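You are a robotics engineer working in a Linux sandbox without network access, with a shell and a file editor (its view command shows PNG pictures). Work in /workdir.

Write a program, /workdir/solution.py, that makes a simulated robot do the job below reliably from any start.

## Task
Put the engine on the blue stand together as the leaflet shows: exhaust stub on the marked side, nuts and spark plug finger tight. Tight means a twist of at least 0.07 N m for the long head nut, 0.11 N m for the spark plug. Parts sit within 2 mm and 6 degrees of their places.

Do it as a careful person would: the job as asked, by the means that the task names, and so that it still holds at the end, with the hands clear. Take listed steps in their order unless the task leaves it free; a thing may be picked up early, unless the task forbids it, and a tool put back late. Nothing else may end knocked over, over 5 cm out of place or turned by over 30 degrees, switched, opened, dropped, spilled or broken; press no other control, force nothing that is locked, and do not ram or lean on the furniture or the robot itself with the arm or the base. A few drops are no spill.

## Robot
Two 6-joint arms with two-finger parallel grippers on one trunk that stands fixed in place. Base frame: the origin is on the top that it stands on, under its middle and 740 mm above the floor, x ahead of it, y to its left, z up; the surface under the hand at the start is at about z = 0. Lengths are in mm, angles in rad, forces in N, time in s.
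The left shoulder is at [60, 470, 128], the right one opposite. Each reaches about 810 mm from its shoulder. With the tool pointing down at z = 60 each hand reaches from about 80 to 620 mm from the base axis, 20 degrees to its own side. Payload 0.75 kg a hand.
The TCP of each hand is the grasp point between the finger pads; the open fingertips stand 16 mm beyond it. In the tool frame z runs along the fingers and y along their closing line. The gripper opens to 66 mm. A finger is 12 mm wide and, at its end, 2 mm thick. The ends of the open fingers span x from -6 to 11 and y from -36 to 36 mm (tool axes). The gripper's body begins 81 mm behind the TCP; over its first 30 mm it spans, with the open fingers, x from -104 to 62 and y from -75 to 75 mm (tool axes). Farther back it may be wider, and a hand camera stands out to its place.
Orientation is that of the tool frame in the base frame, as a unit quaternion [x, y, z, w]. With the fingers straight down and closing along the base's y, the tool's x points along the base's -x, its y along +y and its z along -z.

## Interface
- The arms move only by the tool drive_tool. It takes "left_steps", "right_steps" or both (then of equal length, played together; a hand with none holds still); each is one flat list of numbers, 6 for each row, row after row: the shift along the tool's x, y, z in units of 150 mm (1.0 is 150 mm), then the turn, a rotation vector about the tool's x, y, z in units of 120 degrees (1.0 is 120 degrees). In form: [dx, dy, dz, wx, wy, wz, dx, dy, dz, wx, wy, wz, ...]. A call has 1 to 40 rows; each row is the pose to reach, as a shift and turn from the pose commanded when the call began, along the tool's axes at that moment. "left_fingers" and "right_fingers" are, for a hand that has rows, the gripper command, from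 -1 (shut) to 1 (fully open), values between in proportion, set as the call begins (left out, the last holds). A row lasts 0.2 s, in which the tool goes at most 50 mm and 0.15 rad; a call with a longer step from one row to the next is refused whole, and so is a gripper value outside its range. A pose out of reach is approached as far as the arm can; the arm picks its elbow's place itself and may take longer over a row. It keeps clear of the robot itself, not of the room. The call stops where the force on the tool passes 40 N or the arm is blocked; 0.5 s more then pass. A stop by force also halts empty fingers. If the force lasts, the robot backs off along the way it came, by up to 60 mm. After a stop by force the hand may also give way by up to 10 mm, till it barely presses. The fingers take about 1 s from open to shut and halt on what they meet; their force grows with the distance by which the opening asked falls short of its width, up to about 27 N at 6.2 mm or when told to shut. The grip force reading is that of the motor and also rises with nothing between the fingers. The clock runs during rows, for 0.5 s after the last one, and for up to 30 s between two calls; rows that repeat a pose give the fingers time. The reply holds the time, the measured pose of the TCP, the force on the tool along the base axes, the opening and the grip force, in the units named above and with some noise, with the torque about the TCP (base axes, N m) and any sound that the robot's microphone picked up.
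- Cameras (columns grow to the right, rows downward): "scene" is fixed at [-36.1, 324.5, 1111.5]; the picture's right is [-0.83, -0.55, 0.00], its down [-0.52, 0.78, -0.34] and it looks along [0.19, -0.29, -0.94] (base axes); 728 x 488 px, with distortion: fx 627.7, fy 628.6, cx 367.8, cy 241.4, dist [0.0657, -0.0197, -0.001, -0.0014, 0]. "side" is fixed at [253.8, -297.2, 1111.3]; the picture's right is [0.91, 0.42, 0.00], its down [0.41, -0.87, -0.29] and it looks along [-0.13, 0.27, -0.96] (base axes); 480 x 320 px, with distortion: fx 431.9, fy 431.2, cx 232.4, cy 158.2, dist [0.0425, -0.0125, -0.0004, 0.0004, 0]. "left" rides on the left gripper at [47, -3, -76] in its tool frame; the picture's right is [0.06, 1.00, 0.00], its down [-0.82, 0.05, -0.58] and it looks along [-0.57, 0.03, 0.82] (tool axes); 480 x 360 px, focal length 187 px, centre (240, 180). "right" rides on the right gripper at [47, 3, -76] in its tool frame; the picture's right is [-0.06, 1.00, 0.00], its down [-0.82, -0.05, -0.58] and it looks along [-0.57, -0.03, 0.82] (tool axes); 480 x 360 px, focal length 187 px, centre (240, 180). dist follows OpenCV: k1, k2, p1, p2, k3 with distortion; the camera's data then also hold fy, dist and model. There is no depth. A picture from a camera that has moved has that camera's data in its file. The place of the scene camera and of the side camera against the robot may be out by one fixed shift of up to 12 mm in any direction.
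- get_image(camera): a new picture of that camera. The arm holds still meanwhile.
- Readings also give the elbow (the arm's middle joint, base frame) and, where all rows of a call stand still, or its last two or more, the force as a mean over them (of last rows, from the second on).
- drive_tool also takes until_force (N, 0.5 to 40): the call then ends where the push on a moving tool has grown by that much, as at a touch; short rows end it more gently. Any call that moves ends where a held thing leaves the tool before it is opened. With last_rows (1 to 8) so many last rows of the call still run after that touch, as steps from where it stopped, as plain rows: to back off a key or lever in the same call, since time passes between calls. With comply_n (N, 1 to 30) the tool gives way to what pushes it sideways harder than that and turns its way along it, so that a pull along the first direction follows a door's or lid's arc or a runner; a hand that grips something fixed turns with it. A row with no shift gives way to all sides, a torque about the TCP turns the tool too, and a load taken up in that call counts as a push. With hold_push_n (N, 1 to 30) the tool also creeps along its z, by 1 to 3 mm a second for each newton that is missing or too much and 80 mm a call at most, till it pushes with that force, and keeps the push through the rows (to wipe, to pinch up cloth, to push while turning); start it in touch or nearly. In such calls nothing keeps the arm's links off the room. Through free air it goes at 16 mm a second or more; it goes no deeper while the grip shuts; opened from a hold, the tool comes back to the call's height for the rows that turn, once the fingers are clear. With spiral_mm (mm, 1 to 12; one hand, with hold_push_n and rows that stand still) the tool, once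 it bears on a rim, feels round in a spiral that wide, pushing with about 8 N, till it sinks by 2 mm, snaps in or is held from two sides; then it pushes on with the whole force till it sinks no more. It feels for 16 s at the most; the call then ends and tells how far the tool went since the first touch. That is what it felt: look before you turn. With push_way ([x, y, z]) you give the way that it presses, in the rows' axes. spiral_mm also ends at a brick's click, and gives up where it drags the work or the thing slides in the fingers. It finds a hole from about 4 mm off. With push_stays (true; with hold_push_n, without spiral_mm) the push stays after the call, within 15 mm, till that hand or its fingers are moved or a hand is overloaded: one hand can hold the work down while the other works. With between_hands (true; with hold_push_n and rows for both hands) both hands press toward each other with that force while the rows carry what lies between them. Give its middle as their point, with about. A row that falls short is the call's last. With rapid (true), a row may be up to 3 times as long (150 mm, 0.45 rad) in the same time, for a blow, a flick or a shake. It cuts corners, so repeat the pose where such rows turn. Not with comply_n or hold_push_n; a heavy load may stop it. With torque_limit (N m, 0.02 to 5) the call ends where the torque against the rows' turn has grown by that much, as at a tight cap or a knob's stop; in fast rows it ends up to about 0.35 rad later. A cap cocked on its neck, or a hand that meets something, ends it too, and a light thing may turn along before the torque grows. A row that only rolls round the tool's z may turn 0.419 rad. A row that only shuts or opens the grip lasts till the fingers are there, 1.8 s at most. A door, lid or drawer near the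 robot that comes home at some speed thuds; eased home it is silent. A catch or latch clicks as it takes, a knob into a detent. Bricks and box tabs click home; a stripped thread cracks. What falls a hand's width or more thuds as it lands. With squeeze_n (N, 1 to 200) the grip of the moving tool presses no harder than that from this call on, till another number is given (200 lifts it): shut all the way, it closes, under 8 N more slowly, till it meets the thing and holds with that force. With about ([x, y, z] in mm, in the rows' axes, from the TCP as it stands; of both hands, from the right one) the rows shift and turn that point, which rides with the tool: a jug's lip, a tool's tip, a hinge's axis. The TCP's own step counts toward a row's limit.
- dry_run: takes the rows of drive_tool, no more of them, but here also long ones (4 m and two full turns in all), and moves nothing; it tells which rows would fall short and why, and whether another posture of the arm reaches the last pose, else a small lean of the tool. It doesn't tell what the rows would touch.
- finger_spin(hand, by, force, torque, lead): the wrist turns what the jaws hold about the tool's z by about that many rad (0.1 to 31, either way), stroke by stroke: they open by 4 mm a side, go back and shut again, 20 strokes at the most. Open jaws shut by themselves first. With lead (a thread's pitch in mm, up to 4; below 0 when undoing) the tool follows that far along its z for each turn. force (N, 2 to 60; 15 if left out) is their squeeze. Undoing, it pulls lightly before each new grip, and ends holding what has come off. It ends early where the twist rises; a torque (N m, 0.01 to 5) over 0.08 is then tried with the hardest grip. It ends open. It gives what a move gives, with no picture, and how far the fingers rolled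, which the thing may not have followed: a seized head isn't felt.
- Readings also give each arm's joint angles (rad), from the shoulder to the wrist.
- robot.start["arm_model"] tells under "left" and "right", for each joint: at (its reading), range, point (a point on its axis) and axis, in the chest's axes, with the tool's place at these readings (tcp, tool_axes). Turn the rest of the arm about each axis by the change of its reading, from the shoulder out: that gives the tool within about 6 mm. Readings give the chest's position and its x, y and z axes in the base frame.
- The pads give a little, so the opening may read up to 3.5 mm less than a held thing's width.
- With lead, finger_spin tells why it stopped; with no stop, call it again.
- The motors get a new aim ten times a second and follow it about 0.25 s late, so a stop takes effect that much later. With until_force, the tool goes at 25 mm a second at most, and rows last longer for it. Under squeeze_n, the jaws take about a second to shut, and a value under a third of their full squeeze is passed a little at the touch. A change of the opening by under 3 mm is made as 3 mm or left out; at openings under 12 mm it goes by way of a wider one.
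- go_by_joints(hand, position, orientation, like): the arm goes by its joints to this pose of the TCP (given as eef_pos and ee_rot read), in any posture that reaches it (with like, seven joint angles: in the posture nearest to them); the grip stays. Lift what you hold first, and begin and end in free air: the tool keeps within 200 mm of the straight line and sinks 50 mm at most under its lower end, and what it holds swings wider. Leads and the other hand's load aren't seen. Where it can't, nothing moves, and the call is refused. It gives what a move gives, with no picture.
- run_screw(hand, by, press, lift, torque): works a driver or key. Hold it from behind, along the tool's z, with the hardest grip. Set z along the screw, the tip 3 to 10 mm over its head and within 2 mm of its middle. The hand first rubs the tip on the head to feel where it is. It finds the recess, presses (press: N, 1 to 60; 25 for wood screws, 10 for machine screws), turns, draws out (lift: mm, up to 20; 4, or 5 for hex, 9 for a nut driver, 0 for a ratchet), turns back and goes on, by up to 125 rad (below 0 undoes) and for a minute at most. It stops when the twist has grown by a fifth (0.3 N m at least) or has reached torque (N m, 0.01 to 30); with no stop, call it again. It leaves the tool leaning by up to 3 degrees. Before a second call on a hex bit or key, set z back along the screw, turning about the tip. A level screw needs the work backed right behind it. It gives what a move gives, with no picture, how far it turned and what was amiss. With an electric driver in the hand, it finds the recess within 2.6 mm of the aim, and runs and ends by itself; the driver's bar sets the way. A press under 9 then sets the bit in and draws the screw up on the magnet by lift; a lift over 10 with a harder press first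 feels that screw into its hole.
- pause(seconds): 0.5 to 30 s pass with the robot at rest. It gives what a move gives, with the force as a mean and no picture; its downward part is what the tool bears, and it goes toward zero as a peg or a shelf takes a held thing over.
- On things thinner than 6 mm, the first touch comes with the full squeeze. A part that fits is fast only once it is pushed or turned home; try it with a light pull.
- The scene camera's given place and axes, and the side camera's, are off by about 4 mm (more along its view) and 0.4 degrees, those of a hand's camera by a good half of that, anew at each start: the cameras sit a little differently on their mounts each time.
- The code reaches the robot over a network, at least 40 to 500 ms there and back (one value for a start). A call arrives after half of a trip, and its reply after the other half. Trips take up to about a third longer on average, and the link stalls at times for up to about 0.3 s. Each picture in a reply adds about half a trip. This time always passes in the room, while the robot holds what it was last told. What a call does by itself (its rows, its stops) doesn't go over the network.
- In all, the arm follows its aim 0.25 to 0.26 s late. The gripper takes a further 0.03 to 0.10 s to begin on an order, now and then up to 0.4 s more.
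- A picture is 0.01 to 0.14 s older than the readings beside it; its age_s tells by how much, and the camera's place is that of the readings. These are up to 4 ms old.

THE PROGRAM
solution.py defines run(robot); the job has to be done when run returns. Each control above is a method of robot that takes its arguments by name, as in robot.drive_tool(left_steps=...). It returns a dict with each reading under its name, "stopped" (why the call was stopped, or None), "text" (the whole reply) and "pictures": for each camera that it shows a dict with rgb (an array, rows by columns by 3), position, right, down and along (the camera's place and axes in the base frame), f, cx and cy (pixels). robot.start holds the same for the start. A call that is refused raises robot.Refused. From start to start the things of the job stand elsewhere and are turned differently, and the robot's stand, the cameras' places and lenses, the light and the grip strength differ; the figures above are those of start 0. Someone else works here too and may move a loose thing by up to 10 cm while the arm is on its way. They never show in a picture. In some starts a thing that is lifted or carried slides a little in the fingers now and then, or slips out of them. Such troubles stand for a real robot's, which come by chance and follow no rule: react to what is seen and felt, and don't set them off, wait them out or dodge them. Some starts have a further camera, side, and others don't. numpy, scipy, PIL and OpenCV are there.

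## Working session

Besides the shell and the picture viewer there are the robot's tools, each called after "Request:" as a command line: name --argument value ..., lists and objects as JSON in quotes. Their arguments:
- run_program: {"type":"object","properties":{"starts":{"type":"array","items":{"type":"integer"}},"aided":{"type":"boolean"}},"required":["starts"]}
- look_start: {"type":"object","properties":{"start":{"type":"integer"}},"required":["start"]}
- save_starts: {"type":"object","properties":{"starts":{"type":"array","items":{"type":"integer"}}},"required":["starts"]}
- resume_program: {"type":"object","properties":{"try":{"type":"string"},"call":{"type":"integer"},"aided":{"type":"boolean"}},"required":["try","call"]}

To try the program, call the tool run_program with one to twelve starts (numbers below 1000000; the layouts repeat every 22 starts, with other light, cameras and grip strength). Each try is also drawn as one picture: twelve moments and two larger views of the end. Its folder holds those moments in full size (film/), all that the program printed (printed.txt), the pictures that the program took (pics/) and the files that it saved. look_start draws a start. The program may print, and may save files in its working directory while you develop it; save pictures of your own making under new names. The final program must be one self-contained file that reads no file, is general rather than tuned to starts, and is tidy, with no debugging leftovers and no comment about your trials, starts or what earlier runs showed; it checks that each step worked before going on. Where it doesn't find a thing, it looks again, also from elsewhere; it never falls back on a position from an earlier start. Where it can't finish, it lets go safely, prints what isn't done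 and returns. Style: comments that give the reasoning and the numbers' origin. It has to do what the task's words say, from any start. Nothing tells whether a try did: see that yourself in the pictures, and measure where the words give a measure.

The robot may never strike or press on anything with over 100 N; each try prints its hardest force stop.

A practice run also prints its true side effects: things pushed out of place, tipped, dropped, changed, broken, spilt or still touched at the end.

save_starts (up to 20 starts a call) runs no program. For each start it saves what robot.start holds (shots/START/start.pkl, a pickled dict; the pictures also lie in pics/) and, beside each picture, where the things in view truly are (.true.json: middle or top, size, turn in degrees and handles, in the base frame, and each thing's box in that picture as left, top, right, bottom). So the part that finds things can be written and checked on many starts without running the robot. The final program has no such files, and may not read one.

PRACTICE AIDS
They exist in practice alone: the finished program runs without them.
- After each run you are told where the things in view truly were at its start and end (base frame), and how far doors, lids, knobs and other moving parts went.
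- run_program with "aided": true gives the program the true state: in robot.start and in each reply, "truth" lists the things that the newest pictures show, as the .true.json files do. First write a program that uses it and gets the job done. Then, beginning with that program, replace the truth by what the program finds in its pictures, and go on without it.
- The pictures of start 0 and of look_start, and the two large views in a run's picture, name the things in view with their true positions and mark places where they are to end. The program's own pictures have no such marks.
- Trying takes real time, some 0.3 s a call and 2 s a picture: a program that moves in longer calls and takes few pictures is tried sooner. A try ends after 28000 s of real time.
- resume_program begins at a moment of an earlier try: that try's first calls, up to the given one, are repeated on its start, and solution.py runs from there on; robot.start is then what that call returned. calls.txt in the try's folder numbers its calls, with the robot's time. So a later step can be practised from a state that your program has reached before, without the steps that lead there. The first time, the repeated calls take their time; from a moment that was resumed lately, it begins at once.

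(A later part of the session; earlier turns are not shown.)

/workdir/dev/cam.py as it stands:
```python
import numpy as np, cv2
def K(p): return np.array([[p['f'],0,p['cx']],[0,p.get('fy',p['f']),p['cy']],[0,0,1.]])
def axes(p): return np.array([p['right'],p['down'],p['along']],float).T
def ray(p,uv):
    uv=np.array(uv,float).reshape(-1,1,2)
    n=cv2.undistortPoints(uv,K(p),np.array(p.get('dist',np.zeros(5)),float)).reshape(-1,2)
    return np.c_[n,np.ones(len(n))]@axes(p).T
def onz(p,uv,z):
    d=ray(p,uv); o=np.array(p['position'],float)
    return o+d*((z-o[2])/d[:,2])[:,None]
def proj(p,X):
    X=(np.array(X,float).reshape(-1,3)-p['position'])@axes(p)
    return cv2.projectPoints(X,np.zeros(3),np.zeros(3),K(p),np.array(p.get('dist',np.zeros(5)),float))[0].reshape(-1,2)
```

```bash
cd /workdir; cat src/30_view.py src/40_arm.py
```

```text
# ------------------------------------------------------------------ pictures

class View:
    """One picture, and the fitting of shapes to its edges."""

    def __init__(self, picture):
        self.rgb = picture['rgb']
        self.focal = np.array([picture['f'], picture.get('fy', picture['f'])], float)
        self.centre = np.array([picture['cx'], picture['cy']], float) - .5
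        self.dist = np.array(picture.get('dist', np.zeros(5)), float)
        axes = np.array([picture[k] for k in ('right', 'down', 'along')], float).T
        self.place = pose(picture['position'], Rotation.from_matrix(axes).as_matrix())
        # Dividing by the picture's mean level makes the edge thresholds hold in any light.
        self.image = cv2.GaussianBlur(self.rgb.astype(np.float32), (0, 0), .6)
        self.image *= 100 / max(30., float(np.mean(self.image)))
        self.size = np.array(self.rgb.shape[1::-1])
        self._slopes = None

    def project(self, points):
        xy = points[:, :2] / np.maximum(points[:, 2:], 1.)
        if self.dist.any():
            k1, k2, p1, p2, k3 = self.dist
            x, y = xy.T
            r2 = np.minimum(x * x + y * y, 1.5)
            k = 1 + r2 * (k1 + r2 * (k2 + r2 * k3))
            xy = np.c_[x * k + 2 * p1 * x * y + p2 * (r2 + 2 * x * x),
                       y * k + p1 * (r2 + 2 * y * y) + 2 * p2 * x * y]
        return xy * self.focal + self.centre

    def sample(self, uv):
        uv = uv.astype(np.float32)
        return cv2.remap(self.image, uv[..., 0], uv[..., 1], cv2.INTER_LINEAR, borderMode=cv2.BORDER_REPLICATE)

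    def sight(self, shape, T, covers=(), border=3):
        """The edge points of a shape at T (camera frame) that should show."""
        e = shape.edges
        P = e[:, :3].copy()
        rods = e[:, 6] != 0
        to_eye = inv(T)[:2, 3] - P[rods, :2]
        far = np.linalg.norm(to_eye, axis=1, keepdims=True)
        r = e[rods, 6:7]
        cos = np.minimum(abs(r) / far, 1.)
        P[rods, :2] += (abs(r) * cos * to_eye + r * np.sqrt(1 - cos ** 2) * to_eye[:, ::-1] * [-1, 1]) / far
        X = apply(T, P)
        uv = self.project(X)
        along = self.project(X + .05 * e[:, 3:6] @ T[:3, :3].T) - uv
        # An edge that runs toward the camera has no direction in the picture.
        length = np.linalg.norm(along, axis=1)
        true_length = length * X[:, 2] / (.05 * self.focal[0])
        keep = (X[:, 2] > 15) & (uv > border).all(1) & (uv < self.size - 1 - border).all(1) & (true_length > .15)
        keep[keep] = ~hidden(X[keep], shape.placed(T)) & ~hidden(X[keep], covers, -.7)
        normal = np.c_[along[keep, 1], -along[keep, 0]] / length[keep, None]
        return P[keep], uv[keep], normal, e[keep, 7], e[keep, 8] * np.minimum(1., true_length[keep])

    def _strength(self, uv, normal, sign, offsets):
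        """How sharply the colour changes across each edge, at offsets along its normal."""
        line = uv[:, None] + normal[:, None] * np.r_[offsets[0] - .5, offsets, offsets[-1] + .5][None, :, None]
        side = (normal[:, ::-1] * [-1, 1])[:, None]
        profile = (self.sample(line - side) + self.sample(line) + self.sample(line + side)) / 3
        step = profile[:, 2:] - profile[:, :-2]
        grey = step.mean(2)
        colour = np.linalg.norm(step - grey[..., None], axis=2)
        grey = np.where(grey * sign[:, None] < 0, 0, grey)
        return np.sqrt(grey ** 2 + 2 * colour ** 2)

    def match(self, uv, normal, sign, reach):
        """Offset of the likeliest edge from each point, and how much it is worth (0 to 1)."""
        offsets = np.arange(-math.ceil(2 * reach) - 1, math.ceil(2 * reach) + 2) / 2
        g = self._strength(uv, normal, sign, offsets)
        mid = g[:, 1:-1]
        peak = (mid >= g[:, :-2]) & (mid > g[:, 2:])
        merit = peak * mid / (mid + 12) * np.exp(-(offsets[1:-1] / reach) ** 2)
        k, i = merit.argmax(1) + 1, np.arange(len(g))
        a, b, c = g[i, k - 1], g[i, k], g[i, k + 1]
        offset = offsets[k] + .25 * np.clip((a - c) / np.minimum(a - 2 * b + c, -1e-6), -1, 1)
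        return offset, peak[i, k - 1] * b ** 2 / (b ** 2 + 25)

    def refine(self, shape, T, prior, root, covers=(), reaches=(3, 3, 2, 2, 1.5, 1.5)):
        """Fit T to the edges, held near prior.

        root @ untwist(inv(prior) @ T) is the departure in standard deviations.
        Gives the pose, the share of edge points that were found, and the
        information matrix of a twist in the shape's frame.
        """
        share, info = 0., root.T @ root
        for reach in reaches:
            P, uv, normal, sign, weight = self.sight(shape, T, covers)
            if len(P) < 8:
                return T, 0., info
            offset, worth = self.match(uv, normal, sign, reach)
            J = np.stack([((self.project(apply(T @ twist(d), P)) - uv) * normal).sum(1) / 1e-4
                          for d in np.eye(6) * 1e-4], 1)
            away, step = root @ untwist(inv(prior) @ T), np.zeros(6)
            for _ in range(4):
                miss = offset - J @ step
                # 1 px for each point: neighbours err alike, so they don't average down fully.
                w = weight * worth / (1 + (miss / (.3 * reach)) ** 2) ** 2
                info = J.T @ (w[:, None] * J) + root.T @ root
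                step = np.linalg.solve(info, J.T @ (w * offset) - root.T @ away)
            T = T @ twist(step)
            share = float((weight * worth * np.exp(-(miss / .8) ** 2)).sum() / weight.sum())
        return T, share, info

    def slopes(self):
        """For 16 directions, a map (0 to 1) of edges that get brighter that way."""
        if self._slopes is None:
            gx, gy = (cv2.Sobel(self.image, cv2.CV_32F, *d, scale=.125) for d in ((1, 0), (0, 1)))
            mx, my = gx.mean(2), gy.mean(2)
            cx, cy = gx - mx[..., None], gy - my[..., None]
            total = mx ** 2 + my ** 2 + 2 * (cx ** 2 + cy ** 2).sum(2) + 1e-6
            maps = []
            for a in np.arange(16) * math.pi / 8:
                c, s = math.cos(a), math.sin(a)
                part = np.maximum(mx * c + my * s, 0) ** 2 + 2 * ((cx * c + cy * s) ** 2).sum(2)
                maps.append((part / total) ** 3 * part / (part + 40))
            maps += [np.maximum(maps[k], maps[k + 8]) for k in range(8)]
            # Taking off the local mean keeps busy places from matching everything.
            self._slopes = [cv2.GaussianBlur(m, (0, 0), .8) - .7 * cv2.GaussianBlur(m, (0, 0), 5) for m in maps]
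        return self._slopes

    def search(self, shape, T, reach, covers=(), most=350):
        """Slide the shape's outline up to reach px over the picture: best score and slide."""
        P, uv, normal, sign, weight = self.sight(shape, T, covers, border=-reach // 2)
        if len(P) < 8:
            return -1., np.zeros(2)
        pick = np.linspace(0, len(P) - 1, min(most, len(P))).astype(int)
        angle = np.round(np.arctan2(normal[:, 1], normal[:, 0]) * 8 / math.pi).astype(int)
        layer = np.where(sign == 0, 16 + angle % 8, (angle + 8 * (sign < 0)) % 16)
        maps, n = self.slopes(), 2 * reach + 1
        total = np.zeros((n, n), np.float32)
        for i in pick:
            u, v = np.round(uv[i]).astype(int) - reach
            patch = maps[layer[i]][max(v, 0):max(v + n, 0), max(u, 0):max(u + n, 0)]
            total[max(-v, 0):max(-v, 0) + patch.shape[0], max(-u, 0):max(-u, 0) + patch.shape[1]] += weight[i] * patch
        v, u = np.unravel_index(total.argmax(), total.shape)
        return float(total[v, u] / weight[pick].sum()), np.array([u - reach, v - reach])

    def find(self, shape, prior, cov, covers):
        """As refine(), but first searching as far as cov lets the shape stray in the picture."""
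        root = np.linalg.cholesky(np.linalg.inv(cov)).T
        P, uv = self.sight(shape, prior, covers, border=-30)[:2]
        if len(P) < 8:
            return prior, 0., root.T @ root
        ways = np.linalg.inv(root)
        moves = np.stack([self.project(apply(prior @ twist(way * 1e-3), P)) - uv for way in ways.T], 2) / 1e-3
        stray = math.sqrt((moves ** 2).sum() / len(P) / 2)
        starts = [prior]
        if stray > 1.2:
            # search() covers slides; the three strongest other changes of the outline are tried in steps of 2 px.
            slide = np.linalg.pinv(moves.mean(0))
            warps = (moves - moves.mean(0)) @ (np.eye(6) - slide @ moves.mean(0))
            _, sizes, axes = np.linalg.svd(warps.reshape(-1, 6) / math.sqrt(len(P)), full_matrices=False)
            counts = np.minimum((4, 2, 1), np.round(2.2 * sizes[:3] / 2)).astype(int)
            tries = []
            for amounts in itertools.product(*(np.arange(-n, n + 1) * 2.2 / (n + .5) for n in counts)):
                step = amounts @ axes[:3]
                score, by = self.search(shape, prior @ twist(ways @ step), int(min(60, 3 + 3 * stray)), covers)
                tries.append((score, step + slide @ by))
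            for _, step in sorted(tries, key=lambda t: -t[0])[:4]:
                for _ in range(2):
                    step = step + slide @ self.search(shape, prior @ twist(ways @ step), 5, covers)[1]
                starts.append(prior @ twist(ways @ step))
        reaches = (4, 3, 3, 2, 2, 1.5, 1.5) if stray > 1.2 else (3, 2, 2, 1.5, 1.5)
        fits = [self.refine(shape, T, prior, root, covers, reaches) for T in starts]
        # A fit that lies many standard deviations off has to be that much clearer to count.
        fits = [(T, share - .003 * np.sum((root @ untwist(inv(prior) @ T)) ** 2), info) for T, share, info in fits]
        return max(fits, key=lambda fit: fit[1])

    def on_level(self, place, uv, z):
        """Where the ray through a pixel meets the level z, for the camera at place."""
        ray = place[:3, :3] @ np.r_[(uv - self.centre) / self.focal, 1]
        return place[:3, 3] + ray * (z - place[2, 3]) / min(ray[2], -1e-3)

    def sweep(self, place, shape, z, yaws, area, covers):
        """The likeliest poses, best first, of a shape that stands on the level z within area (x, y ranges)."""
        back, middle = inv(place), shape.edges[:, :3].mean(0)
        sparse = Shape().join(shape)
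        sparse.edges = shape.edges[::1 + len(shape.edges) // 260]
        radius = np.linalg.norm(shape.edges[:, :2] - middle[:2], axis=1).mean()

        def slid(T, reach, covers=()):
            score, by = self.search(sparse, back @ T, reach, covers)
            uv = self.project(apply(back @ T, [middle]))[0]
            return score, pose(self.on_level(place, uv + by, z + middle[2]) - self.on_level(place, uv, z + middle[2])) @ T

        tries = []
        for uv in itertools.product(*(range(0, n + 30, 60) for n in self.size)):
            spot = self.on_level(place, np.array(uv), z + middle[2])
            if all(lo - 50 < v < hi + 50 for v, (lo, hi) in zip(spot, area)):
                # Neighbouring turns differ by about 4 px at the outline.
                step = np.clip(math.degrees(4 * apply(back, spot)[2] / self.focal[0] / radius), 3, 15)
                for yaw in np.arange(*yaws, step):
                    tries.append((*slid(upright(*spot[:2], z, yaw) @ shift(*-middle[:2]), 32), step))
        found = []
        for _, T, step in sorted(tries, key=lambda t: -t[0])[:14]:
            turns = [T @ shift(*middle) @ turn('z', step * k / 4) @ shift(*-middle) for k in range(-2, 3)]
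            T = back @ max((slid(t, 6) for t in turns), key=lambda t: t[0])[1]
            # The whole shape counts, so that a scrap of it in view can't pass for a find.
            T, share, _ = self.refine(shape, T, T, np.diag(1 / spread((10, 10, 3), (.3, .3, 5))), covers)
            seen = len(self.sight(shape, T, covers)[0]) / max(1, len(self.sight(shape, T, border=-10000)[0]))
            found.append((share * min(1., .3 + seen), place @ T))
        return sorted(found, key=lambda f: -f[0])


# ------------------------------------------------------------------ the arms
# Link sizes and joint ranges are those of robot.start["arm_model"].

SIDES = {'left': -1, 'right': 1}
DOWN = turn('y', 180)
UPPER_ARM, FOREARM, HAND = math.hypot(60, 300), 300., 200.
ELBOW_BEND = math.degrees(math.atan2(60, 300))
# The robot won't swing an arm past 76.3 degrees toward its mast. The other limits leave room for the
# lead against friction and keep off the stretched elbow and the straight wrist.
LOWEST = np.array([-60, -95, 22, -170, 10, -173])
HIGHEST = np.array([75.6, 66, 174, 170, 124.5, 173])


def links(side, q):
    """Elbow and tool frames at the joint angles q."""
    s = SIDES[side]
    elbow = shift(60, -470 * s, 128) @ turn('z', s * q[0]) @ turn('y', q[1]) @ shift(60, 0, 300) @ turn('y', q[2] - 90)
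    wrist = elbow @ shift(FOREARM) @ turn('x', s * q[3]) @ turn('y', q[4]) @ turn('x', s * q[5])
    return elbow, wrist @ shift(HAND) @ turn('y', 90)


def joints(side, T):
    """The joint angles for a tool pose, elbow up; out of reach they give a stretched elbow."""
    s = SIDES[side]
    w = T[:3, 3] - HAND * T[:3, 2] - (60, -470 * s, 128)
    bend = math.acos(np.clip((w @ w - UPPER_ARM ** 2 - FOREARM ** 2) / (2 * UPPER_ARM * FOREARM), -1, 1))
    rise = math.atan2(math.hypot(w[0], w[1]), w[2]) - math.atan2(FOREARM * math.sin(bend), UPPER_ARM + FOREARM * math.cos(bend))
    swing, rise, bend = np.degrees([math.atan2(w[1], w[0]), rise, bend])
    M = (turn('z', swing) @ turn('y', rise + bend - 90)).T[:3, :3] @ (T @ turn('y', -90))[:3, :3]
    wrist = np.degrees([s * math.atan2(M[1, 0], -M[2, 0]), math.acos(np.clip(M[0, 0], -1, 1)), s * math.atan2(M[0, 1], M[0, 2])])
    return np.r_[s * swing, rise - ELBOW_BEND, bend + ELBOW_BEND, wrist]


def slack(q):
    """Degrees to the nearest limit."""
    return float(min((q - LOWEST).min(), (HIGHEST - q).min()))


def paced(side, path, mm=34., degrees=5.7):
    """A path of joint angles cut into rows of even length, without its start."""
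    path = np.vstack([np.linspace(a, b, 2 + int(abs(b - a).max() / 3), endpoint=False) for a, b in zip(path, path[1:])] + [path[-1]])
    tools = [links(side, q)[1] for q in path]
    rows = np.cumsum([0] + [max(np.divide(gap(a, b), (mm, degrees))) + 1e-9 for a, b in zip(tools, tools[1:])])
    marks = np.linspace(0, rows[-1], 1 + math.ceil(rows[-1]))[1:]
    return np.stack([np.interp(marks, rows, joint) for joint in path.T], 1)


class Arm:
    """One arm as its motors know it.

    A joint comes to rest at its aim, plus a sag, less its friction in the way
    that it last moved. Both are learned from each move and added to the aim.
    """

    def __init__(self, robot, side):
        self.robot, self.side = robot, side
        self.read(robot.start)
        # First guesses (degrees), from stepping each joint to and fro in free air.
        self.sag = np.array([0, .7, .5, 0, 0, 0])
        self.friction = np.array([.37, .5, .34, .29, .29, .25])
        self.doubt = np.tile(np.diag([.2, .1]) ** 2, (6, 1, 1))
        self.aim = self.q - self.sag

    def read(self, reply):
        def get(name):
            return reply[self.side + '_' + name]
        self.reply, self.stopped = reply, reply['stopped']
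        self.q = joints(self.side, pose(get('eef_pos'), Rotation.from_quat(get('ee_rot')).as_matrix()))
        self.width, self.force = get('grip_width'), np.array(get('contact_force'))

    def send(self, aims, **options):
        """Drive through the aims, 20 rows a call so that no turn nears half a circle."""
        for k in range(0, len(aims), 20):
            back = inv(links(self.side, self.aim)[1])
            rows = [untwist(back @ links(self.side, a)[1]) / spread(150, 120) for a in aims[k:k + 20]]
            self.read(self.robot.drive_tool(**{self.side + '_steps': np.ravel(rows).tolist()}, **options))
            self.aim = self.q.copy() if self.stopped else aims[k:k + 20][-1]
            if self.stopped:
                return False
        return True

    def drive(self, rows, dwell=1, free=True, **options):
        """Follow rows of joint readings; free says that nothing is expected to hold the arm back."""
        start = self.q
        way = np.clip(np.diff(np.vstack([start, rows]), axis=0) * len(rows) / .1, -1, 1)
        aims = rows - self.sag + self.friction * way
        # The last aim lies amid the friction, where a joint neither creeps nor presses.
        done = self.send(np.vstack([aims] + [aims[-1]] * dwell + [rows[-1] - self.sag]), **options)
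        if done and free:
            self.learn(rows[-1], way[-1], abs(rows[-1] - start).max())
        return done

    def learn(self, goal, way, travel):
        """A Kalman step for each joint that slid; sticking scatters it by about 0.1 degrees."""
        self.doubt[:, 0, 0] += .02 ** 2 + min(.15, .005 * travel) ** 2
        for j in np.flatnonzero(abs(way) == 1):
            h = np.array([1, -way[j]])
            gain = self.doubt[j] @ h / (h @ self.doubt[j] @ h + .1 ** 2)
            step = gain * np.clip(self.q[j] - goal[j], -1, 1)
            self.sag[j] += step[0]
            self.friction[j] = np.clip(self.friction[j] + step[1], .05, 1)
            self.doubt[j] -= np.outer(gain, h @ self.doubt[j])

    def fingers(self, width, squeeze=200.):
        """The command runs from -1 (shut) to 1 (66 mm)."""
        self.send([self.aim], **{self.side + '_fingers': float(np.clip(width / 33 - 1, -1, 1))}, squeeze_n=squeeze)
```

```bash
cd /workdir; cat src/50_world.py; cat dev/dbg.py
```

```text
# ------------------------------------------------------------------ what is where

# The hand cameras in the tool frame: the mean of their given places over many pictures.
MOUNTS = {'left': twist([47.2, -2.8, -75.85, -.4896, -.4626, 1.4591]),
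          'right': twist([47.2, 2.8, -75.85, -.4684, -.4975, 1.5748])}
# How far the joints stray from reading + offset (degrees): what a fit of many hand pictures leaves over.
PLAY = np.array([.06, .08, .08, .15, .15, .15])


def kind(name):
    return name.rstrip(' 0123456789')


class World:
    """One Kalman filter over all that is uncertain, fed with pictures.

    The readings miss the hand by several degrees, but by nearly constant
    offsets of the joints. So the filter holds these offsets, a small play that
    changes as the arm moves, the cameras' mounts, and the pose of each thing
    on what carries it: the bench, another thing or a hand.
    """

    def __init__(self, arms):
        self.arms = arms
        self.parent, self.value, self.slot = {}, {}, {}
        self.cov = np.zeros((0, 0))
        self.last_q = {side: arm.q for side, arm in arms.items()}
        for side in arms:
            self.put(side + ' offset', None, np.zeros(6), [.6, .6, .6, 2.6, 2.6, 2.6])
            self.put(side + ' play', None, np.zeros(6), PLAY)
            self.put(side + ' camera', side, MOUNTS[side], spread((1.2, 1.2, 4), .25))

    def put(self, name, parent, value, sigma):
        """Start an estimate anew."""
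        if name not in self.slot:
            self.slot[name] = slice(len(self.cov), len(self.cov) + 6)
            self.cov = np.pad(self.cov, (0, 6))
        self.parent[name], self.value[name] = parent, value
        self.cov[self.slot[name]] = self.cov[:, self.slot[name]] = 0
        self.loosen(name, sigma)

    def loosen(self, name, sigma):
        self.cov[self.slot[name], self.slot[name]] += np.diag(np.square(sigma))

    def hand_over(self, name, parent, sigma):
        self.put(name, parent, inv(self.where(parent)) @ self.where(name), sigma)

    def forget(self, name):
        self.parent[name] = None

    def follow(self):
        """The play is renewed within about 15 degrees of a joint's travel."""
        for side, arm in self.arms.items():
            keep, s = math.exp(-.02 - abs(arm.q - self.last_q[side]).max() / 15), self.slot[side + ' play']
            self.value[side + ' play'] = self.value[side + ' play'] * keep
            self.cov[s] *= keep
            self.cov[:, s] *= keep
            self.loosen(side + ' play', PLAY * math.sqrt(1 - keep ** 2))
            self.last_q[side] = arm.q

    def error(self, side):
        return self.value[side + ' offset'] + self.value[side + ' play']

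    def where(self, name):
        if name == 'bench':
            return np.eye(4)
        if name in SIDES:
            return links(name, self.arms[name].q + self.error(name))[1]
        return self.where(self.parent[name]) @ self.value[name]

    def reading_for(self, side, T):
        """What the joints read when the tool truly is at T."""
        return joints(side, T) - self.error(side)

    def chain(self, name):
        if name in SIDES:
            return [name + ' offset', name + ' play']
        return [] if name == 'bench' else [name] + self.chain(self.parent[name])

    def things(self):
        return [name for name, parent in self.parent.items() if parent and kind(name) in SHAPES]

    def carried_by(self, name):
        return [n for n in self.things() if self.parent[n] == name]

    def shape(self, name, others=()):
        """The shape of a thing or gripper in its own frame, with some others joined to it."""
        own = gripper_shape(self.arms[name].width) if name in SIDES else SHAPES[kind(name)]
        whole = Shape().join(own)
        for other in others:
            whole.join(SHAPES[kind(other)], inv(self.where(name)) @ self.where(other))
        return whole

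    def covers(self, camera, skip):
        """The solids that may hide something, in the camera's frame."""
        back = inv(self.where(camera))
        solids = robot_shape().placed(back)
        for name in set(self.things() + list(SIDES)) - set(skip):
            solids += self.shape(name).placed(back @ self.where(name))
        return solids

    def nudge(self, name, step):
        old = self.value[name]
        self.value[name] = old + step if old.ndim == 1 else old @ twist(step)
        return old

    def expect(self, camera, name):
        """A thing's pose in a camera, and its derivative by the filter's state."""
        T = inv(self.where(camera)) @ self.where(name)
        H = np.zeros((6, len(self.cov)))
        for key in set(self.chain(camera)) ^ set(self.chain(name)):
            for k, step in enumerate(np.eye(6) * 1e-5):
                old = self.nudge(key, step)
                H[:, self.slot[key].start + k] = untwist(inv(T) @ inv(self.where(camera)) @ self.where(name)) / 1e-5
                self.value[key] = old
        return T, H

    def see(self, view, camera, name, others=(), least=.4):
        """Look for a thing (as one with others) where it should be, and take in what shows.

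        Gives the share of its edges that were found; under least, nothing is taken in.
        """
        shape, covers = self.shape(name, others), self.covers(camera, [name, *others])
        prior, H = self.expect(camera, name)
        # The last term stands for the errors of the shape itself, which more pictures don't remove.
        cov = H @ self.cov @ H.T + np.diag(spread(.1, .1) ** 2)
        T, share, info = view.find(shape, prior, cov, covers)
        if share >= least:
            gain = self.cov @ H.T @ np.linalg.inv(cov)
            step = gain @ untwist(inv(prior) @ T)
            for key, s in self.slot.items():
                self.nudge(key, step[s])
            self.cov -= gain @ (cov - np.linalg.inv(info)) @ gain.T
            self.cov = (self.cov + self.cov.T) / 2
        return share


class Room:
    """The room for one arm to move in, as the world is believed to be now."""

    def __init__(self, world, side, width, skip=(), laden=True):
        self.world, self.side = world, side
        self.hand = camera_shape().join(gripper_shape(width))
        held = world.carried_by(side)
        for name in held if laden else ():
            self.hand.join(SHAPES[kind(name)], world.value[name])
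        self.hand_solids = stacked(self.hand.solids)
        scene = Shape().join(robot_shape())
        for name in set(world.things() + list(SIDES)) - {side, *held, *skip}:
            scene.join(world.shape(name), world.where(name))
        self.solids, self.skin = stacked(scene.solids), scene.skin

    def around(self, T):
        """Clearance of the gripper, and what it holds, at the true tool pose T."""
        middle = apply(T, (0, 0, -80))
        solids = self.solids[(self.solids @ np.r_[middle, 1]).max(1) < 200]
        near = self.skin[np.linalg.norm(self.skin - middle, axis=1) < 200]
        own = apply(T, self.hand.skin)
        return min(own[:, 2].min(), distance(own, solids), distance(apply(inv(T), near), self.hand_solids))

    def at(self, q):
        """Clearance of hand and forearm (30 mm thick from its axis) at joint readings q."""
        elbow, tool = links(self.side, q + self.world.error(self.side))
        forearm = apply(elbow, np.linspace((0, 0, 0), (FOREARM, 0, 0), 10))
        return min(self.around(tool), distance(forearm, self.solids) - 30)

    def route(self, a, b, margin=22.):
        """Rows from a to b that keep the margin (near the ends, what can be had there), or None.

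        Straight lines in joint angles never pass a limit. Detours lift the arm at shoulder or elbow.
        """
        ends = [(links(self.side, q)[1], self.at(q)) for q in (a, b)]

        def clear(path):
            for q in paced(self.side, path, 14, 5):
                T = links(self.side, q)[1]
                if self.at(q) < min([margin] + [.6 * room - .5 + .1 * gap(T, end)[0] for end, room in ends]):
                    return False
            return True

        def lifted(q, mm):
            up = joints(self.side, shift(0, 0, mm) @ links(self.side, q)[1])
            return np.clip(up if slack(up) > 0 else q - np.array([0, mm / 8, 0, 0, 0, 0]), LOWEST, HIGHEST)

        chance = np.random.default_rng(0)
        paths = [[a, b]] + [[a, lifted(a, i), lifted(b, j), b] for i in (0, 40, 100, 180, 280) for j in (0, 40, 100, 180, 280)]
        for _ in range(150):
            up, down = lifted(a, chance.uniform(0, 150)), lifted(b, chance.uniform(0, 150))
            between = (up + down) / 2 + chance.normal((-10, -10, -10, 0, 0, 0), (15, 15, 15, 15, 15, 40))
            paths.append([a, up, np.clip(between, LOWEST, HIGHEST), down, b])
        paths.sort(key=lambda path: np.abs(np.diff(path, axis=0) * (2, 2, 2, 1, 1, 1)).max(1).sum())
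        return next((paced(self.side, path) for path in paths if clear(path)), None)
import pickle,glob,os,sys
def load(*names):
    g={}
    for f in sorted(glob.glob('/workdir/src/*.py')):
        if not names or any(os.path.basename(f).startswith(n) for n in names): exec(compile(open(f).read(),f,'exec'),g)
    return g
import numpy as np,cv2
def overlay(view,items,sc=4,box=None,pad=12,size=None,label=''):
    pts=[view.sight(s,T,c)[1] for s,T,c in items]
    al=np.vstack(pts) if len(pts) and sum(map(len,pts)) else np.array([[150,0],[330,200]])
    if box is None:
        lo,hi=al.min(0)-pad,al.max(0)+pad; c=(lo+hi)/2; h=(hi-lo).max()/2
        box=(c[0]-h,c[1]-h,c[0]+h,c[1]+h)
    if size: sc=size/(box[2]-box[0])
    M=np.array([[sc,0,-box[0]*sc],[0,sc,-box[1]*sc]],float)
    im=cv2.warpAffine(np.ascontiguousarray(view.rgb[:,:,::-1]),M,(int(round((box[2]-box[0])*sc)),int(round((box[3]-box[1])*sc))),flags=cv2.INTER_CUBIC)
    for k,p in enumerate(pts):
        for u in p@M[:,:2].T+M[:,2]: cv2.circle(im,(int(u[0]*16),int(u[1]*16)),14,[(0,0,255),(0,255,0),(255,255,0),(255,0,255)][k%4],-1,cv2.LINE_AA,4)
    cv2.putText(im,str(label),(4,16),0,.5,(0,255,255),1,cv2.LINE_AA)
    return im
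def montage(ims,cols,out='/workdir/v/a.png'):
    ims=list(ims)
    while len(ims)%cols: ims.append(np.zeros_like(ims[0]))
    cv2.imwrite(out,np.vstack([np.hstack(ims[i:i+cols]) for i in range(0,len(ims),cols)]))
```

View /workdir/start0/pics/000_scene.png

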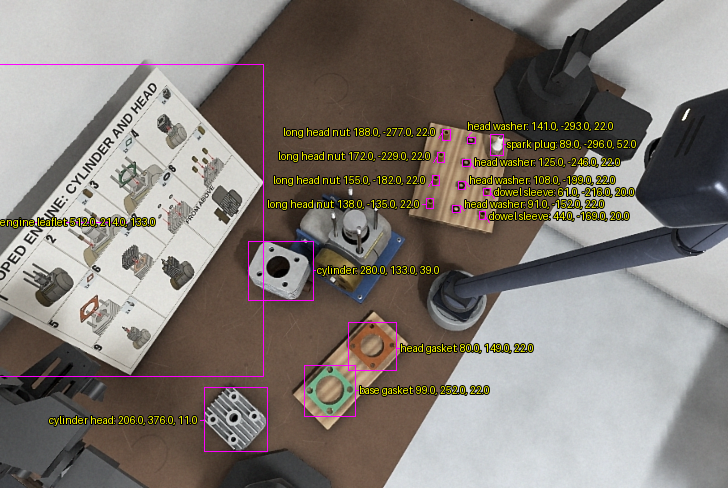

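```bash
cd /workdir; cat dev/s2.py dev/t1.py dev/t2.py; ls shots/0 shots/0/pics; cat shots/0/pics/000_scene.true.json | head -c 5000; ls runs; ls v | head -50
```

```text
from dbg import *
globals().update(load('1','2','3'))
import json,time
def comp(base,lst):
    s=Shape(); s.join(SHAPES[base],np.eye(4))
    for n,T in lst: s.join(SHAPES[n],T)
    return s
B=comp('board',ON_BOARD); G=comp('rest',ON_REST)
AREA=((-50,450),(-480,480))
for i in range(int(sys.argv[1]),22,2):
    s=pickle.load(open(f'/workdir/shots/{i}/start.pkl','rb')); T={}
    for f in glob.glob(f'/workdir/shots/{i}/pics/*.true.json'):
        for t in json.load(open(f))['things']: T[t['name']]=t
    for cam in('scene','side'):
        if cam not in s['pictures']: continue
        v=View(s['pictures'][cam]); t0=time.time(); line=f'{i} {cam[:2]}'; cov=robot_shape().placed(inv(v.place))
        sh,W=v.sweep(v.place,SHAPES['crankcase'],DECK,(-45,45),((100,300),(-150,150)),cov)[0]
        line+=' eng %.2f %4.0f %4.0f %4.0f'%(sh,W[0,3],W[1,3],heading(W))
        for n,S,yaws,ref,off,area in(('cyl',SHAPES['cylinder'],(-180,0),'cylinder',(0,-5,0),AREA),('head',SHAPES['head'],(-180,0),'cylinder head',(0,0,0),AREA),
            ('gask',G,(-180,0),'base gasket',(-52,0,0),AREA),('board',B,(-180,180),'spark plug',(60,-55,0),AREA),('leaf',SHAPES['leaflet'],(-125,-55),'engine leaflet',(0,0,0),((300,550),(-300,400)))):
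            r=v.sweep(v.place,S,0,yaws,area,cov); sh,W=r[0]; p=apply(W,off); t=T.get(ref,dict(centre=[0,0],yaw=0))
            second=max([a for a,b in r if gap(b,W)[0]>30],default=0)
            line+=' | %s %.2f/%.2f %4.0f %4.0f %3.0f'%(n,sh,second,p[0]-t['centre'][0],p[1]-t['centre'][1],wrap(heading(W)-t['yaw'],180))
        print(line,'%.0fs'%(time.time()-t0),flush=True)
from dbg import *
globals().update(load('1','2','3','4','5'))
import time
np.set_printoptions(suppress=True,linewidth=200,precision=2)
LG=pickle.load(open('/workdir/runs/007_start22/log.pkl','rb'))
class R: start=pickle.load(open('/workdir/shots/22/start.pkl','rb'))
arms={s:Arm(R,s) for s in SIDES}; W=World(arms)
for s in SIDES:
    print(arms[s].q, gap(links(s,arms[s].q)[1],pose(R.start[s+'_eef_pos'],Rotation.from_quat(R.start[s+'_ee_rot']).as_matrix())))
    print(W.see(View(R.start['pictures'][s]),s+' camera',s), untwist(inv(MOUNTS[s])@W.value[s+' camera'])/spread(1,1), W.value[s+' camera'][:3,3]-MOUNTS[s][:3,3])
sg=spread((10,10,.5),(.2,.2,2))
W.put('crankcase','bench',upright(205,14,119,1),spread((10,10,1),(.2,.2,2))); W.put('board','bench',upright(128,-215,0,-71),sg)
W.put('cylinder','bench',upright(288,130,0,-78),sg); W.put('head','bench',upright(212,370,0,-97),sg); W.put('rest','bench',upright(97,195,0,-101),sg)
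for k,(n,T) in enumerate(ON_BOARD): W.put(f'{n} {k}','board',T,spread(.3,1))
for n,T in ON_REST: W.put(n,'rest',T,spread((1,1,.2),(.3,.3,1.5)))
ims=[]
for name,ids in(('crankcase',[2,3,4,5,6,7]),('board',[8,9,10,12,13,14,15]),('crankcase',[16,17,18,19,20,21]),('cylinder',[23,24,25,26]),('head',[27,28,29,30,31]),('rest',[32,33,34,35])):
    for i in ids:
        sd=LG[i][1]; arms[sd].read(LG[i][2]); W.follow(); v=View(LG[i][3]['pictures'][sd]); t=time.time()
        a=W.where(sd); b=W.where(name); f=W.see(v,sd+' camera',sd)
        sh=W.see(v,sd+' camera',name,W.carried_by(name)); d=untwist(inv(inv(a)@b)@inv(W.where(sd))@W.where(name))/spread(1,1)
        print(i,name,'%.2f %.2f'%(f,sh),d,W.value[sd+' offset'],W.where(name)[:3,3],'%.1fs'%(time.time()-t))
        if i in(2,9,16,24,28,33): ims.append(overlay(v,[(W.shape(n,W.carried_by(n)),inv(W.where(sd+' camera'))@W.where(n),W.covers(sd+' camera',[n]+W.carried_by(n))) for n in(name,sd)],sc=1.5,box=(0,0,480,360)))
montage(ims,2)
t=time.time(); r=Room(W,'left',66); print(time.time()-t,r.solids.shape,r.skin.shape,r.hand.skin.shape); t=time.time(); print(r.at(arms['left'].q),time.time()-t)
t=time.time(); p=r.route(arms['left'].q,W.reading_for('left',shift(200,20,260)@DOWN)); print(len(p),time.time()-t)
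from dbg import *
globals().update(load('1','2','3','4','5'))
import time
np.set_printoptions(suppress=True,linewidth=200,precision=2)
par,m,groups,MOUNT=pickle.load(open('fing.pkl','rb'))
for i in range(24):
    class R: start=pickle.load(open(f'/workdir/shots/{i}/start.pkl','rb'))
    arms={s:Arm(R,s) for s in SIDES}; W=World(arms); out=[]
    for s in SIDES:
        t=time.time(); v=View(R.start['pictures'][s]); sh=W.see(v,s+' camera',s)
        out+=['%.2f'%sh, (untwist(inv(MOUNTS[s])@W.value[s+' camera'])/spread(1,1))[:3],m[groups.index((i,s))][:3],'%.1f'%(time.time()-t)]
    print(i,*out)
P,uv,nr,sg,w=v.sight(W.shape(s),inv(W.where(s+' camera'))@W.where(s))
d=(v.sample((uv+2*nr)[None])-v.sample((uv-2*nr)[None]))[0].mean(1); print(np.c_[sg,d].T)
shots/0:
pics
start.pkl

shots/0/pics:
000_left.json
000_left.png
000_left.true.json
000_right.json
000_right.png
000_right.true.json
000_scene.json
000_scene.png
000_scene.true.json
000_side.json
000_side.png
000_side.true.json
{"time_s": 0.0, "things": [{"name": "dowel sleeve", "centre": [44.0, -169.0, 20.0], "size": [10.0, 10.0, 15.0], "yaw": -70.0, "tilt": 0, "foot_top_z": [12.0, 27.0], "box": [479, 211, 485, 219]}, {"name": "dowel sleeve", "centre": [61.0, -216.0, 20.0], "size": [10.0, 10.0, 15.0], "yaw": -70.0, "tilt": 0, "foot_top_z": [12.0, 27.0], "box": [483, 188, 490, 195]}, {"name": "base gasket", "centre": [99.0, 252.0, 22.0], "size": [64.0, 64.0, 1.0], "yaw": -100.0, "tilt": 0, "foot_top_z": [21.0, 22.0], "box": [304, 365, 355, 416]}, {"name": "cylinder", "centre": [280.0, 133.0, 39.0], "size": [70.0, 102.0, 78.0], "yaw": -79.0, "tilt": 0, "foot_top_z": [0.0, 78.0], "box": [248, 241, 313, 300]}, {"name": "head gasket", "centre": [80.0, 149.0, 22.0], "size": [64.0, 64.0, 1.0], "yaw": -100.0, "tilt": 0, "foot_top_z":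 [21.0, 22.0], "box": [348, 322, 396, 370]}, {"name": "cylinder head", "centre": [206.0, 376.0, 11.0], "size": [70.0, 92.0, 22.0], "yaw": -98.0, "tilt": 0, "foot_top_z": [0.0, 22.0], "box": [204, 387, 267, 451]}, {"name": "head washer", "centre": [91.0, -152.0, 22.0], "size": [14.0, 14.0, 2.0], "yaw": -70.0, "tilt": 0, "foot_top_z": [21.0, 23.0], "box": [452, 205, 460, 212]}, {"name": "head washer", "centre": [108.0, -199.0, 22.0], "size": [14.0, 14.0, 2.0], "yaw": -70.0, "tilt": 0, "foot_top_z": [21.0, 23.0], "box": [458, 181, 465, 189]}, {"name": "head washer", "centre": [125.0, -246.0, 22.0], "size": [14.0, 14.0, 2.0], "yaw": -70.0, "tilt": 0, "foot_top_z": [21.0, 23.0], "box": [462, 159, 470, 166]}, {"name": "head washer", "centre": [141.0, -293.0, 22.0], "size": [14.0, 14.0, 2.0], "yaw": -70.0, "tilt": 0, "foot_top_z": [21.0, 23.0], "box": [467, 137, 475, 143]}, {"name": "long head nut", "centre": [138.0, -135.0, 22.0], "size": [11.0, 13.0, 19.0], "yaw": -70.0, "tilt": 0, "foot_top_z": [12.0, 31.0], "box": [426, 198, 433, 208]}, {"name": "long head nut", "centre": [155.0, -182.0, 22.0], "size": [11.0, 13.0, 19.0], "yaw": -70.0, "tilt": 0, "foot_top_z": [12.0, 31.0], "box": [432, 175, 439, 185]}, {"name": "long head nut", "centre": [172.0, -229.0, 22.0], "size": [11.0, 13.0, 19.0], "yaw": -70.0, "tilt": 0, "foot_top_z": [12.0, 31.0], "box": [437, 152, 444, 162]}, {"name": "long head nut", "centre": [188.0, -277.0, 22.0], "size": [11.0, 13.0, 19.0], "yaw": -70.0, "tilt": 0, "foot_top_z": [12.0, 31.0], "box": [442, 129, 450, 140]}, {"name": "spark plug", "centre": [89.0, -296.0, 52.0], "size": [24.0, 21.0, 72.0], "yaw": -70.0, "tilt": 0, "foot_top_z": [16.0, 88.0], "box": [490, 134, 503, 155]}, {"name": "engine leaflet", "centre": [512.0, 214.0, 133.0], "size": [420.0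, 193.0, 265.0], "yaw": -86.0, "tilt": 0, "foot_top_z": [0.0, 265.0], "box": [-10, 64, 263, 376]}]}003_start0
004_start0
005_start0
006_start0
007_start22
008_start22
009_start22
a.png
b.png
g0.png
g1.png
g2.png
g3.png
```

```bash
cd /workdir; ls runs/007_start22 runs/007_start22/pics | head -120; cat solution.py | head -120; cat dev/q1.py
```

```text
runs/007_start22:
calls.txt
film
film.png
log.pkl
pics
printed.txt
solution.py

runs/007_start22/pics:
000_left.json
000_left.png
000_right.json
000_right.png
000_scene.json
000_scene.png
000_side.json
000_side.png
004_left.json
004_left.png
006_left.json
006_left.png
010_right.json
010_right.png
012_right.json
012_right.png
015_right.json
015_right.png
017_right.json
017_right.png
019_right.json
019_right.png
022_right.json
022_right.png
026_right.json
026_right.png
030_right.json
030_right.png
034_right.json
034_right.png
039_right.json
039_right.png
043_right.json
043_right.png
046_right.json
046_right.png
050_right.json
050_right.png
054_right.json
054_right.png
058_left.json
058_left.png
060_left.json
060_left.png
062_left.json
062_left.png
065_left.json
065_left.png
067_left.json
067_left.png
070_left.json
070_left.png
072_left.json
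072_left.png
076_left.json
076_left.png
079_left.json
079_left.png
083_left.json
083_left.png
087_left.json
087_left.png
091_left.json
091_left.png
094_left.json
094_left.png
098_left.json
098_left.png
102_left.json
102_left.png
108_left.json
108_left.png
111_left.json
111_left.png
116_left.json
116_left.png
121_left.json
121_left.png
126_left.json
126_left.png
131_left.json
131_left.png
133_left.json
133_left.png
135_left.json
135_left.png
import math, pickle
import numpy as np
import cv2
from scipy.spatial.transform import Rotation as Rot

DOWN = np.array([[-1., 0, 0], [0, 1, 0], [0, 0, -1]])
def rz(a): return Rot.from_rotvec([0, 0, a]).as_matrix()
def ry(a): return Rot.from_rotvec([0, a, 0]).as_matrix()
def rx(a): return Rot.from_rotvec([a, 0, 0]).as_matrix()
LOG = []
class Arm:
    def __init__(s, robot, side):
        s.robot, s.side = robot, side
        s.r = robot.start
    def __getitem__(s, k): return s.r[s.side + '_' + k]
    @property
    def p(s): return np.array(s['eef_pos'], float)
    @property
    def R(s): return Rot.from_quat(s['ee_rot']).as_matrix()
    def drive(s, rows, fingers=None, **kw):
        kw[s.side + '_steps'] = [float(v) for r in rows for v in list(np.array(r[:3]) / 150) + list(np.array(r[3:]) / math.radians(120))]
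        if fingers is not None: kw[s.side + '_fingers'] = float(fingers)
        s.r = s.robot.drive_tool(**kw)
        if s.r['stopped']: print('  stopped:', s.r['stopped'])
        return s.r
    def move(s, p, R=None, step=35, fingers=None, hold=1, **kw):
        R = s.R if R is None else R
        d = s.R.T @ (np.array(p, float) - s.p)
        w = Rot.from_matrix(s.R.T @ R).as_rotvec()
        n = int(max(1, math.ceil(max(np.linalg.norm(d) / step, np.linalg.norm(w) / 0.13))))
        rows = [np.r_[d, w] * (i + 1) / n for i in range(n)]
        rows += [rows[-1]] * hold
        return s.drive(rows, fingers, **kw)
    def look(s, tag=''):
        g = s.robot.get_image(camera=s.side)
        LOG.append((tag, s.side, s.r, g))
        return g['pictures'][s.side]
    def show(s, tag=''):
        print(tag, s.side, 't=%.1f' % s.r['time_s'], s.p, np.round(np.degrees(Rot.from_matrix(s.R @ DOWN.T).as_rotvec()), 1), 'F', s['contact_force'], 'T', s['torque'], 'w', s['grip_width'], s['grasp_force'], 'q', s['joint angles'])
def dump():
    pickle.dump(LOG, open('log.pkl', 'wb'))
def dry(A, poses):
    rows = []
    for p, R in poses:
        rows += list(A.R.T @ (np.array(p, float) - A.p) / 150) + list(Rot.from_matrix(A.R.T @ R).as_rotvec() / math.radians(120))
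    return A.robot.dry_run(**{A.side + '_steps': [float(v) for v in rows]})

SHOULDER = {'left': np.array([60., 470, 128]), 'right': np.array([60., -470, 128])}
SIGN = {'left': -1, 'right': 1}
UPPER, BEND, FORE, HAND = math.hypot(300, 60), math.atan2(60, 300), 300., 200.
TOOL0 = np.array([[0, 0, 1.], [0, 1, 0], [-1, 0, 0]])

def fk(side, q):
    s = SIGN[side]
    R1 = rz(s * q[0])
    e = SHOULDER[side] + R1 @ ry(q[1] + BEND) @ [0, 0, UPPER]
    R3 = R1 @ ry(q[1] + q[2] - math.pi / 2)
    w = e + R3[:, 0] * FORE
    R = R3 @ rx(s * q[3]) @ ry(q[4]) @ rx(s * q[5]) @ TOOL0
    return w + HAND * R[:, 2], R

def ik(side, p, R):
    s = SIGN[side]
    w = np.array(p, float) - HAND * R[:, 2] - SHOULDER[side]
    r, d = math.hypot(w[0], w[1]), np.linalg.norm(w)
    if d > UPPER + FORE - 1: return None
    q1 = math.atan2(w[1], w[0])
    bend = math.acos((d * d - UPPER ** 2 - FORE ** 2) / (2 * UPPER * FORE))
    q2 = math.atan2(r, w[2]) - math.atan2(FORE * math.sin(bend), UPPER + FORE * math.cos(bend)) - BEND
    q3 = bend + BEND
    M = (rz(q1) @ ry(q2 + q3 - math.pi / 2)).T @ R @ TOOL0.T
    q5 = math.acos(np.clip(M[0, 0], -1, 1))
    q4 = math.atan2(M[1, 0], -M[2, 0])
    q6 = math.atan2(M[0, 1], M[0, 2])
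    return np.array([s * q1, q2, q3, s * q4, q5, s * q6])

def slack(side, p, R):
    q = ik(side, p, R)
    if q is None: return -1
    return min(1.325 - q[0], 2.19 - q[4], (q[2] - 0.4) / 2, 3.0 - q[2], 3.0 - abs(q[5]), 3.0 - abs(q[3]), 1.2 - q[1], q[4] - 0.2)

def pose(yaw, tilt=0, roll=0):
    return rz(math.radians(yaw)) @ ry(math.radians(tilt)) @ DOWN @ rz(math.radians(roll))

def jmove(A, p, R, fingers=None, hold=1):
    q0, q1 = ik(A.side, A.p, A.R), ik(A.side, p, R)
    if q0 is None: q0 = np.delete(A['joint angles'], 2)
    P = [fk(A.side, q0 + (q1 - q0) * t) for t in np.linspace(0, 1, 201)]
    rows, last = [], P[0]
    for i, (pp, RR) in enumerate(P):
        if i == 200 or np.linalg.norm(pp - last[0]) > 35 or Rot.from_matrix(last[1].T @ RR).magnitude() > 0.115:
            rows.append((pp, RR)); last = (pp, RR)
    rows += [rows[-1]] * hold
    p0, R0 = P[0]
    while rows:
        part, rows = rows[:20], rows[20:]
        A.drive([np.r_[R0.T @ (pp - p0), Rot.from_matrix(R0.T @ RR).as_rotvec()] for pp, RR in part], fingers)
        p0, R0 = part[-1]
def run(robot):
    import time
    out = []
    for side, P in (('right', [230, -120, 230]), ('left', [200, 250, 60])):
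        A = Arm(robot, side)
        R = pose(60 if side == 'right' else -60, -15)
        t0 = time.time()
        A.r = robot.go_by_joints(hand=side, position=P, orientation=list(Rot.from_matrix(R).as_quat()))
        print(A.r['text'][-500:])
        q0 = ik(side, P, R); cur = (np.array(P, float), R)
        def go(q, n=1):
            nonlocal cur
            p, Rn = fk(side, q)
            A.drive([np.r_[cur[1].T @ (p - cur[0]), Rot.from_matrix(cur[1].T @ Rn).as_rotvec()]] * n)
            cur = (p, Rn)
            out.append((side, A.r['time_s'], q - q0, ik(side, A.p, A.R) - q0, np.delete(A['joint angles'], 2) - q0, A['contact_force'], A['torque']))
        for k in list(range(0, 12, 2)) + list(range(12, -12, -2)) + list(range(-12, 1, 2)):
            go(q0 + k * 0.003)
        for k in range(3):
            go(q0, 10)
        go(q0 + .03, 2); go(q0, 1); go(q0, 1); go(q0, 1); go(q0, 20)
        go(q0 - .03, 2); go(q0, 1); go(q0, 1); go(q0, 1); go(q0, 20)
exec(open('dev/base0.py').read())
import sys; sys.path.insert(0,'dev')
from cam import *
from scipy.optimize import least_squares
L=pickle.load(open('runs/007_start22/log.pkl','rb'))
def px(m,col,row,H=190): return (330-(m[0]-486*col)/2.7-.5, H-(m[1]-2.7*H*row)/2.7-.5)
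# stud index: (sx,sy)
obs={21:((3,1),{('t',1,1):(1533,682),('t',1,-1):(1741,680),('t',-1,1):(1484,952),('t',-1,-1):(1750,953),('f',-1,1):(1585,889),('f',1,-1):(1720,748),('f',-1,-1):(1722,888),('f',1,1):(1598,747),('p',0,0):(1646,815)}),
6:((3,0),{('t',-1,-1):(1612,48),('t',1,-1):(1712,84),('t',1,1):(1816,33),('t',-1,1):(1714,12),('f',-1,-1):(1648,287),('f',1,-1):(1738,366),('f',1,1):(1820,280),('p',0,0):(1725,168)}),
5:((2,0),{('t',-1,-1):(1131,37),('t',1,-1):(1270,38),('t',1,1):(1318,17),('f',-1,-1):(1161,328),('f',1,-1):(1292,372),('f',1,1):(1335,276),('p',0,0):(1242,166)}),
3:((0,0),{('t',-1,-1):(110,60),('t',1,-1):(315,47),('f',-1,-1):(158,352),('f',1,-1):(310,338),('p',0,0):(224,162)}),
19:((2,1),{('t',1,-1):(1127,599),('t',1,1):(1199,633),('t',-1,1):(1364,613),('t',-1,-1):(1261,587),('f',1,-1):(1130,922),('f',-1,1):(1357,985),('p',0,0):(1238,770)}),
}
ids=list(obs)
def res(x):
    ex,ey,ez,yaw,Ls,ph=x[:6]; r=[]
        d=x[6+6*k:12+6*k]; p=dict(L[i][3]['pictures'][L[i][1]])
        R=Rot.from_rotvec(d[3:]).as_matrix()
        for a in('right','down','along'): p[a]=R@p[a]
        p['position']=p['position']+d[:3]
        for (t,sx,sy),m in obs[i][1].items():
            X=rz(yaw)@[24*sx,24*sy,{'t':Ls,'f':0,'p':ph}[t]]+[ex,ey,ez]
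            r+=list((proj(p,X)[0]-px(m,*obs[i][0]))/.7)
        r+=list(d[:3]/8)+list(d[3:]/.06)
    return np.array(r)
s=least_squares(res,np.r_[203,10,105,0,110,55,np.zeros(6*len(ids))])
print(s.x[:6].round(2),np.sqrt(np.mean(s.fun**2)))
for k,i in enumerate(ids): print(i,s.x[6+6*k:9+6*k].round(1),np.degrees(s.x[9+6*k:12+6*k]).round(1))
```

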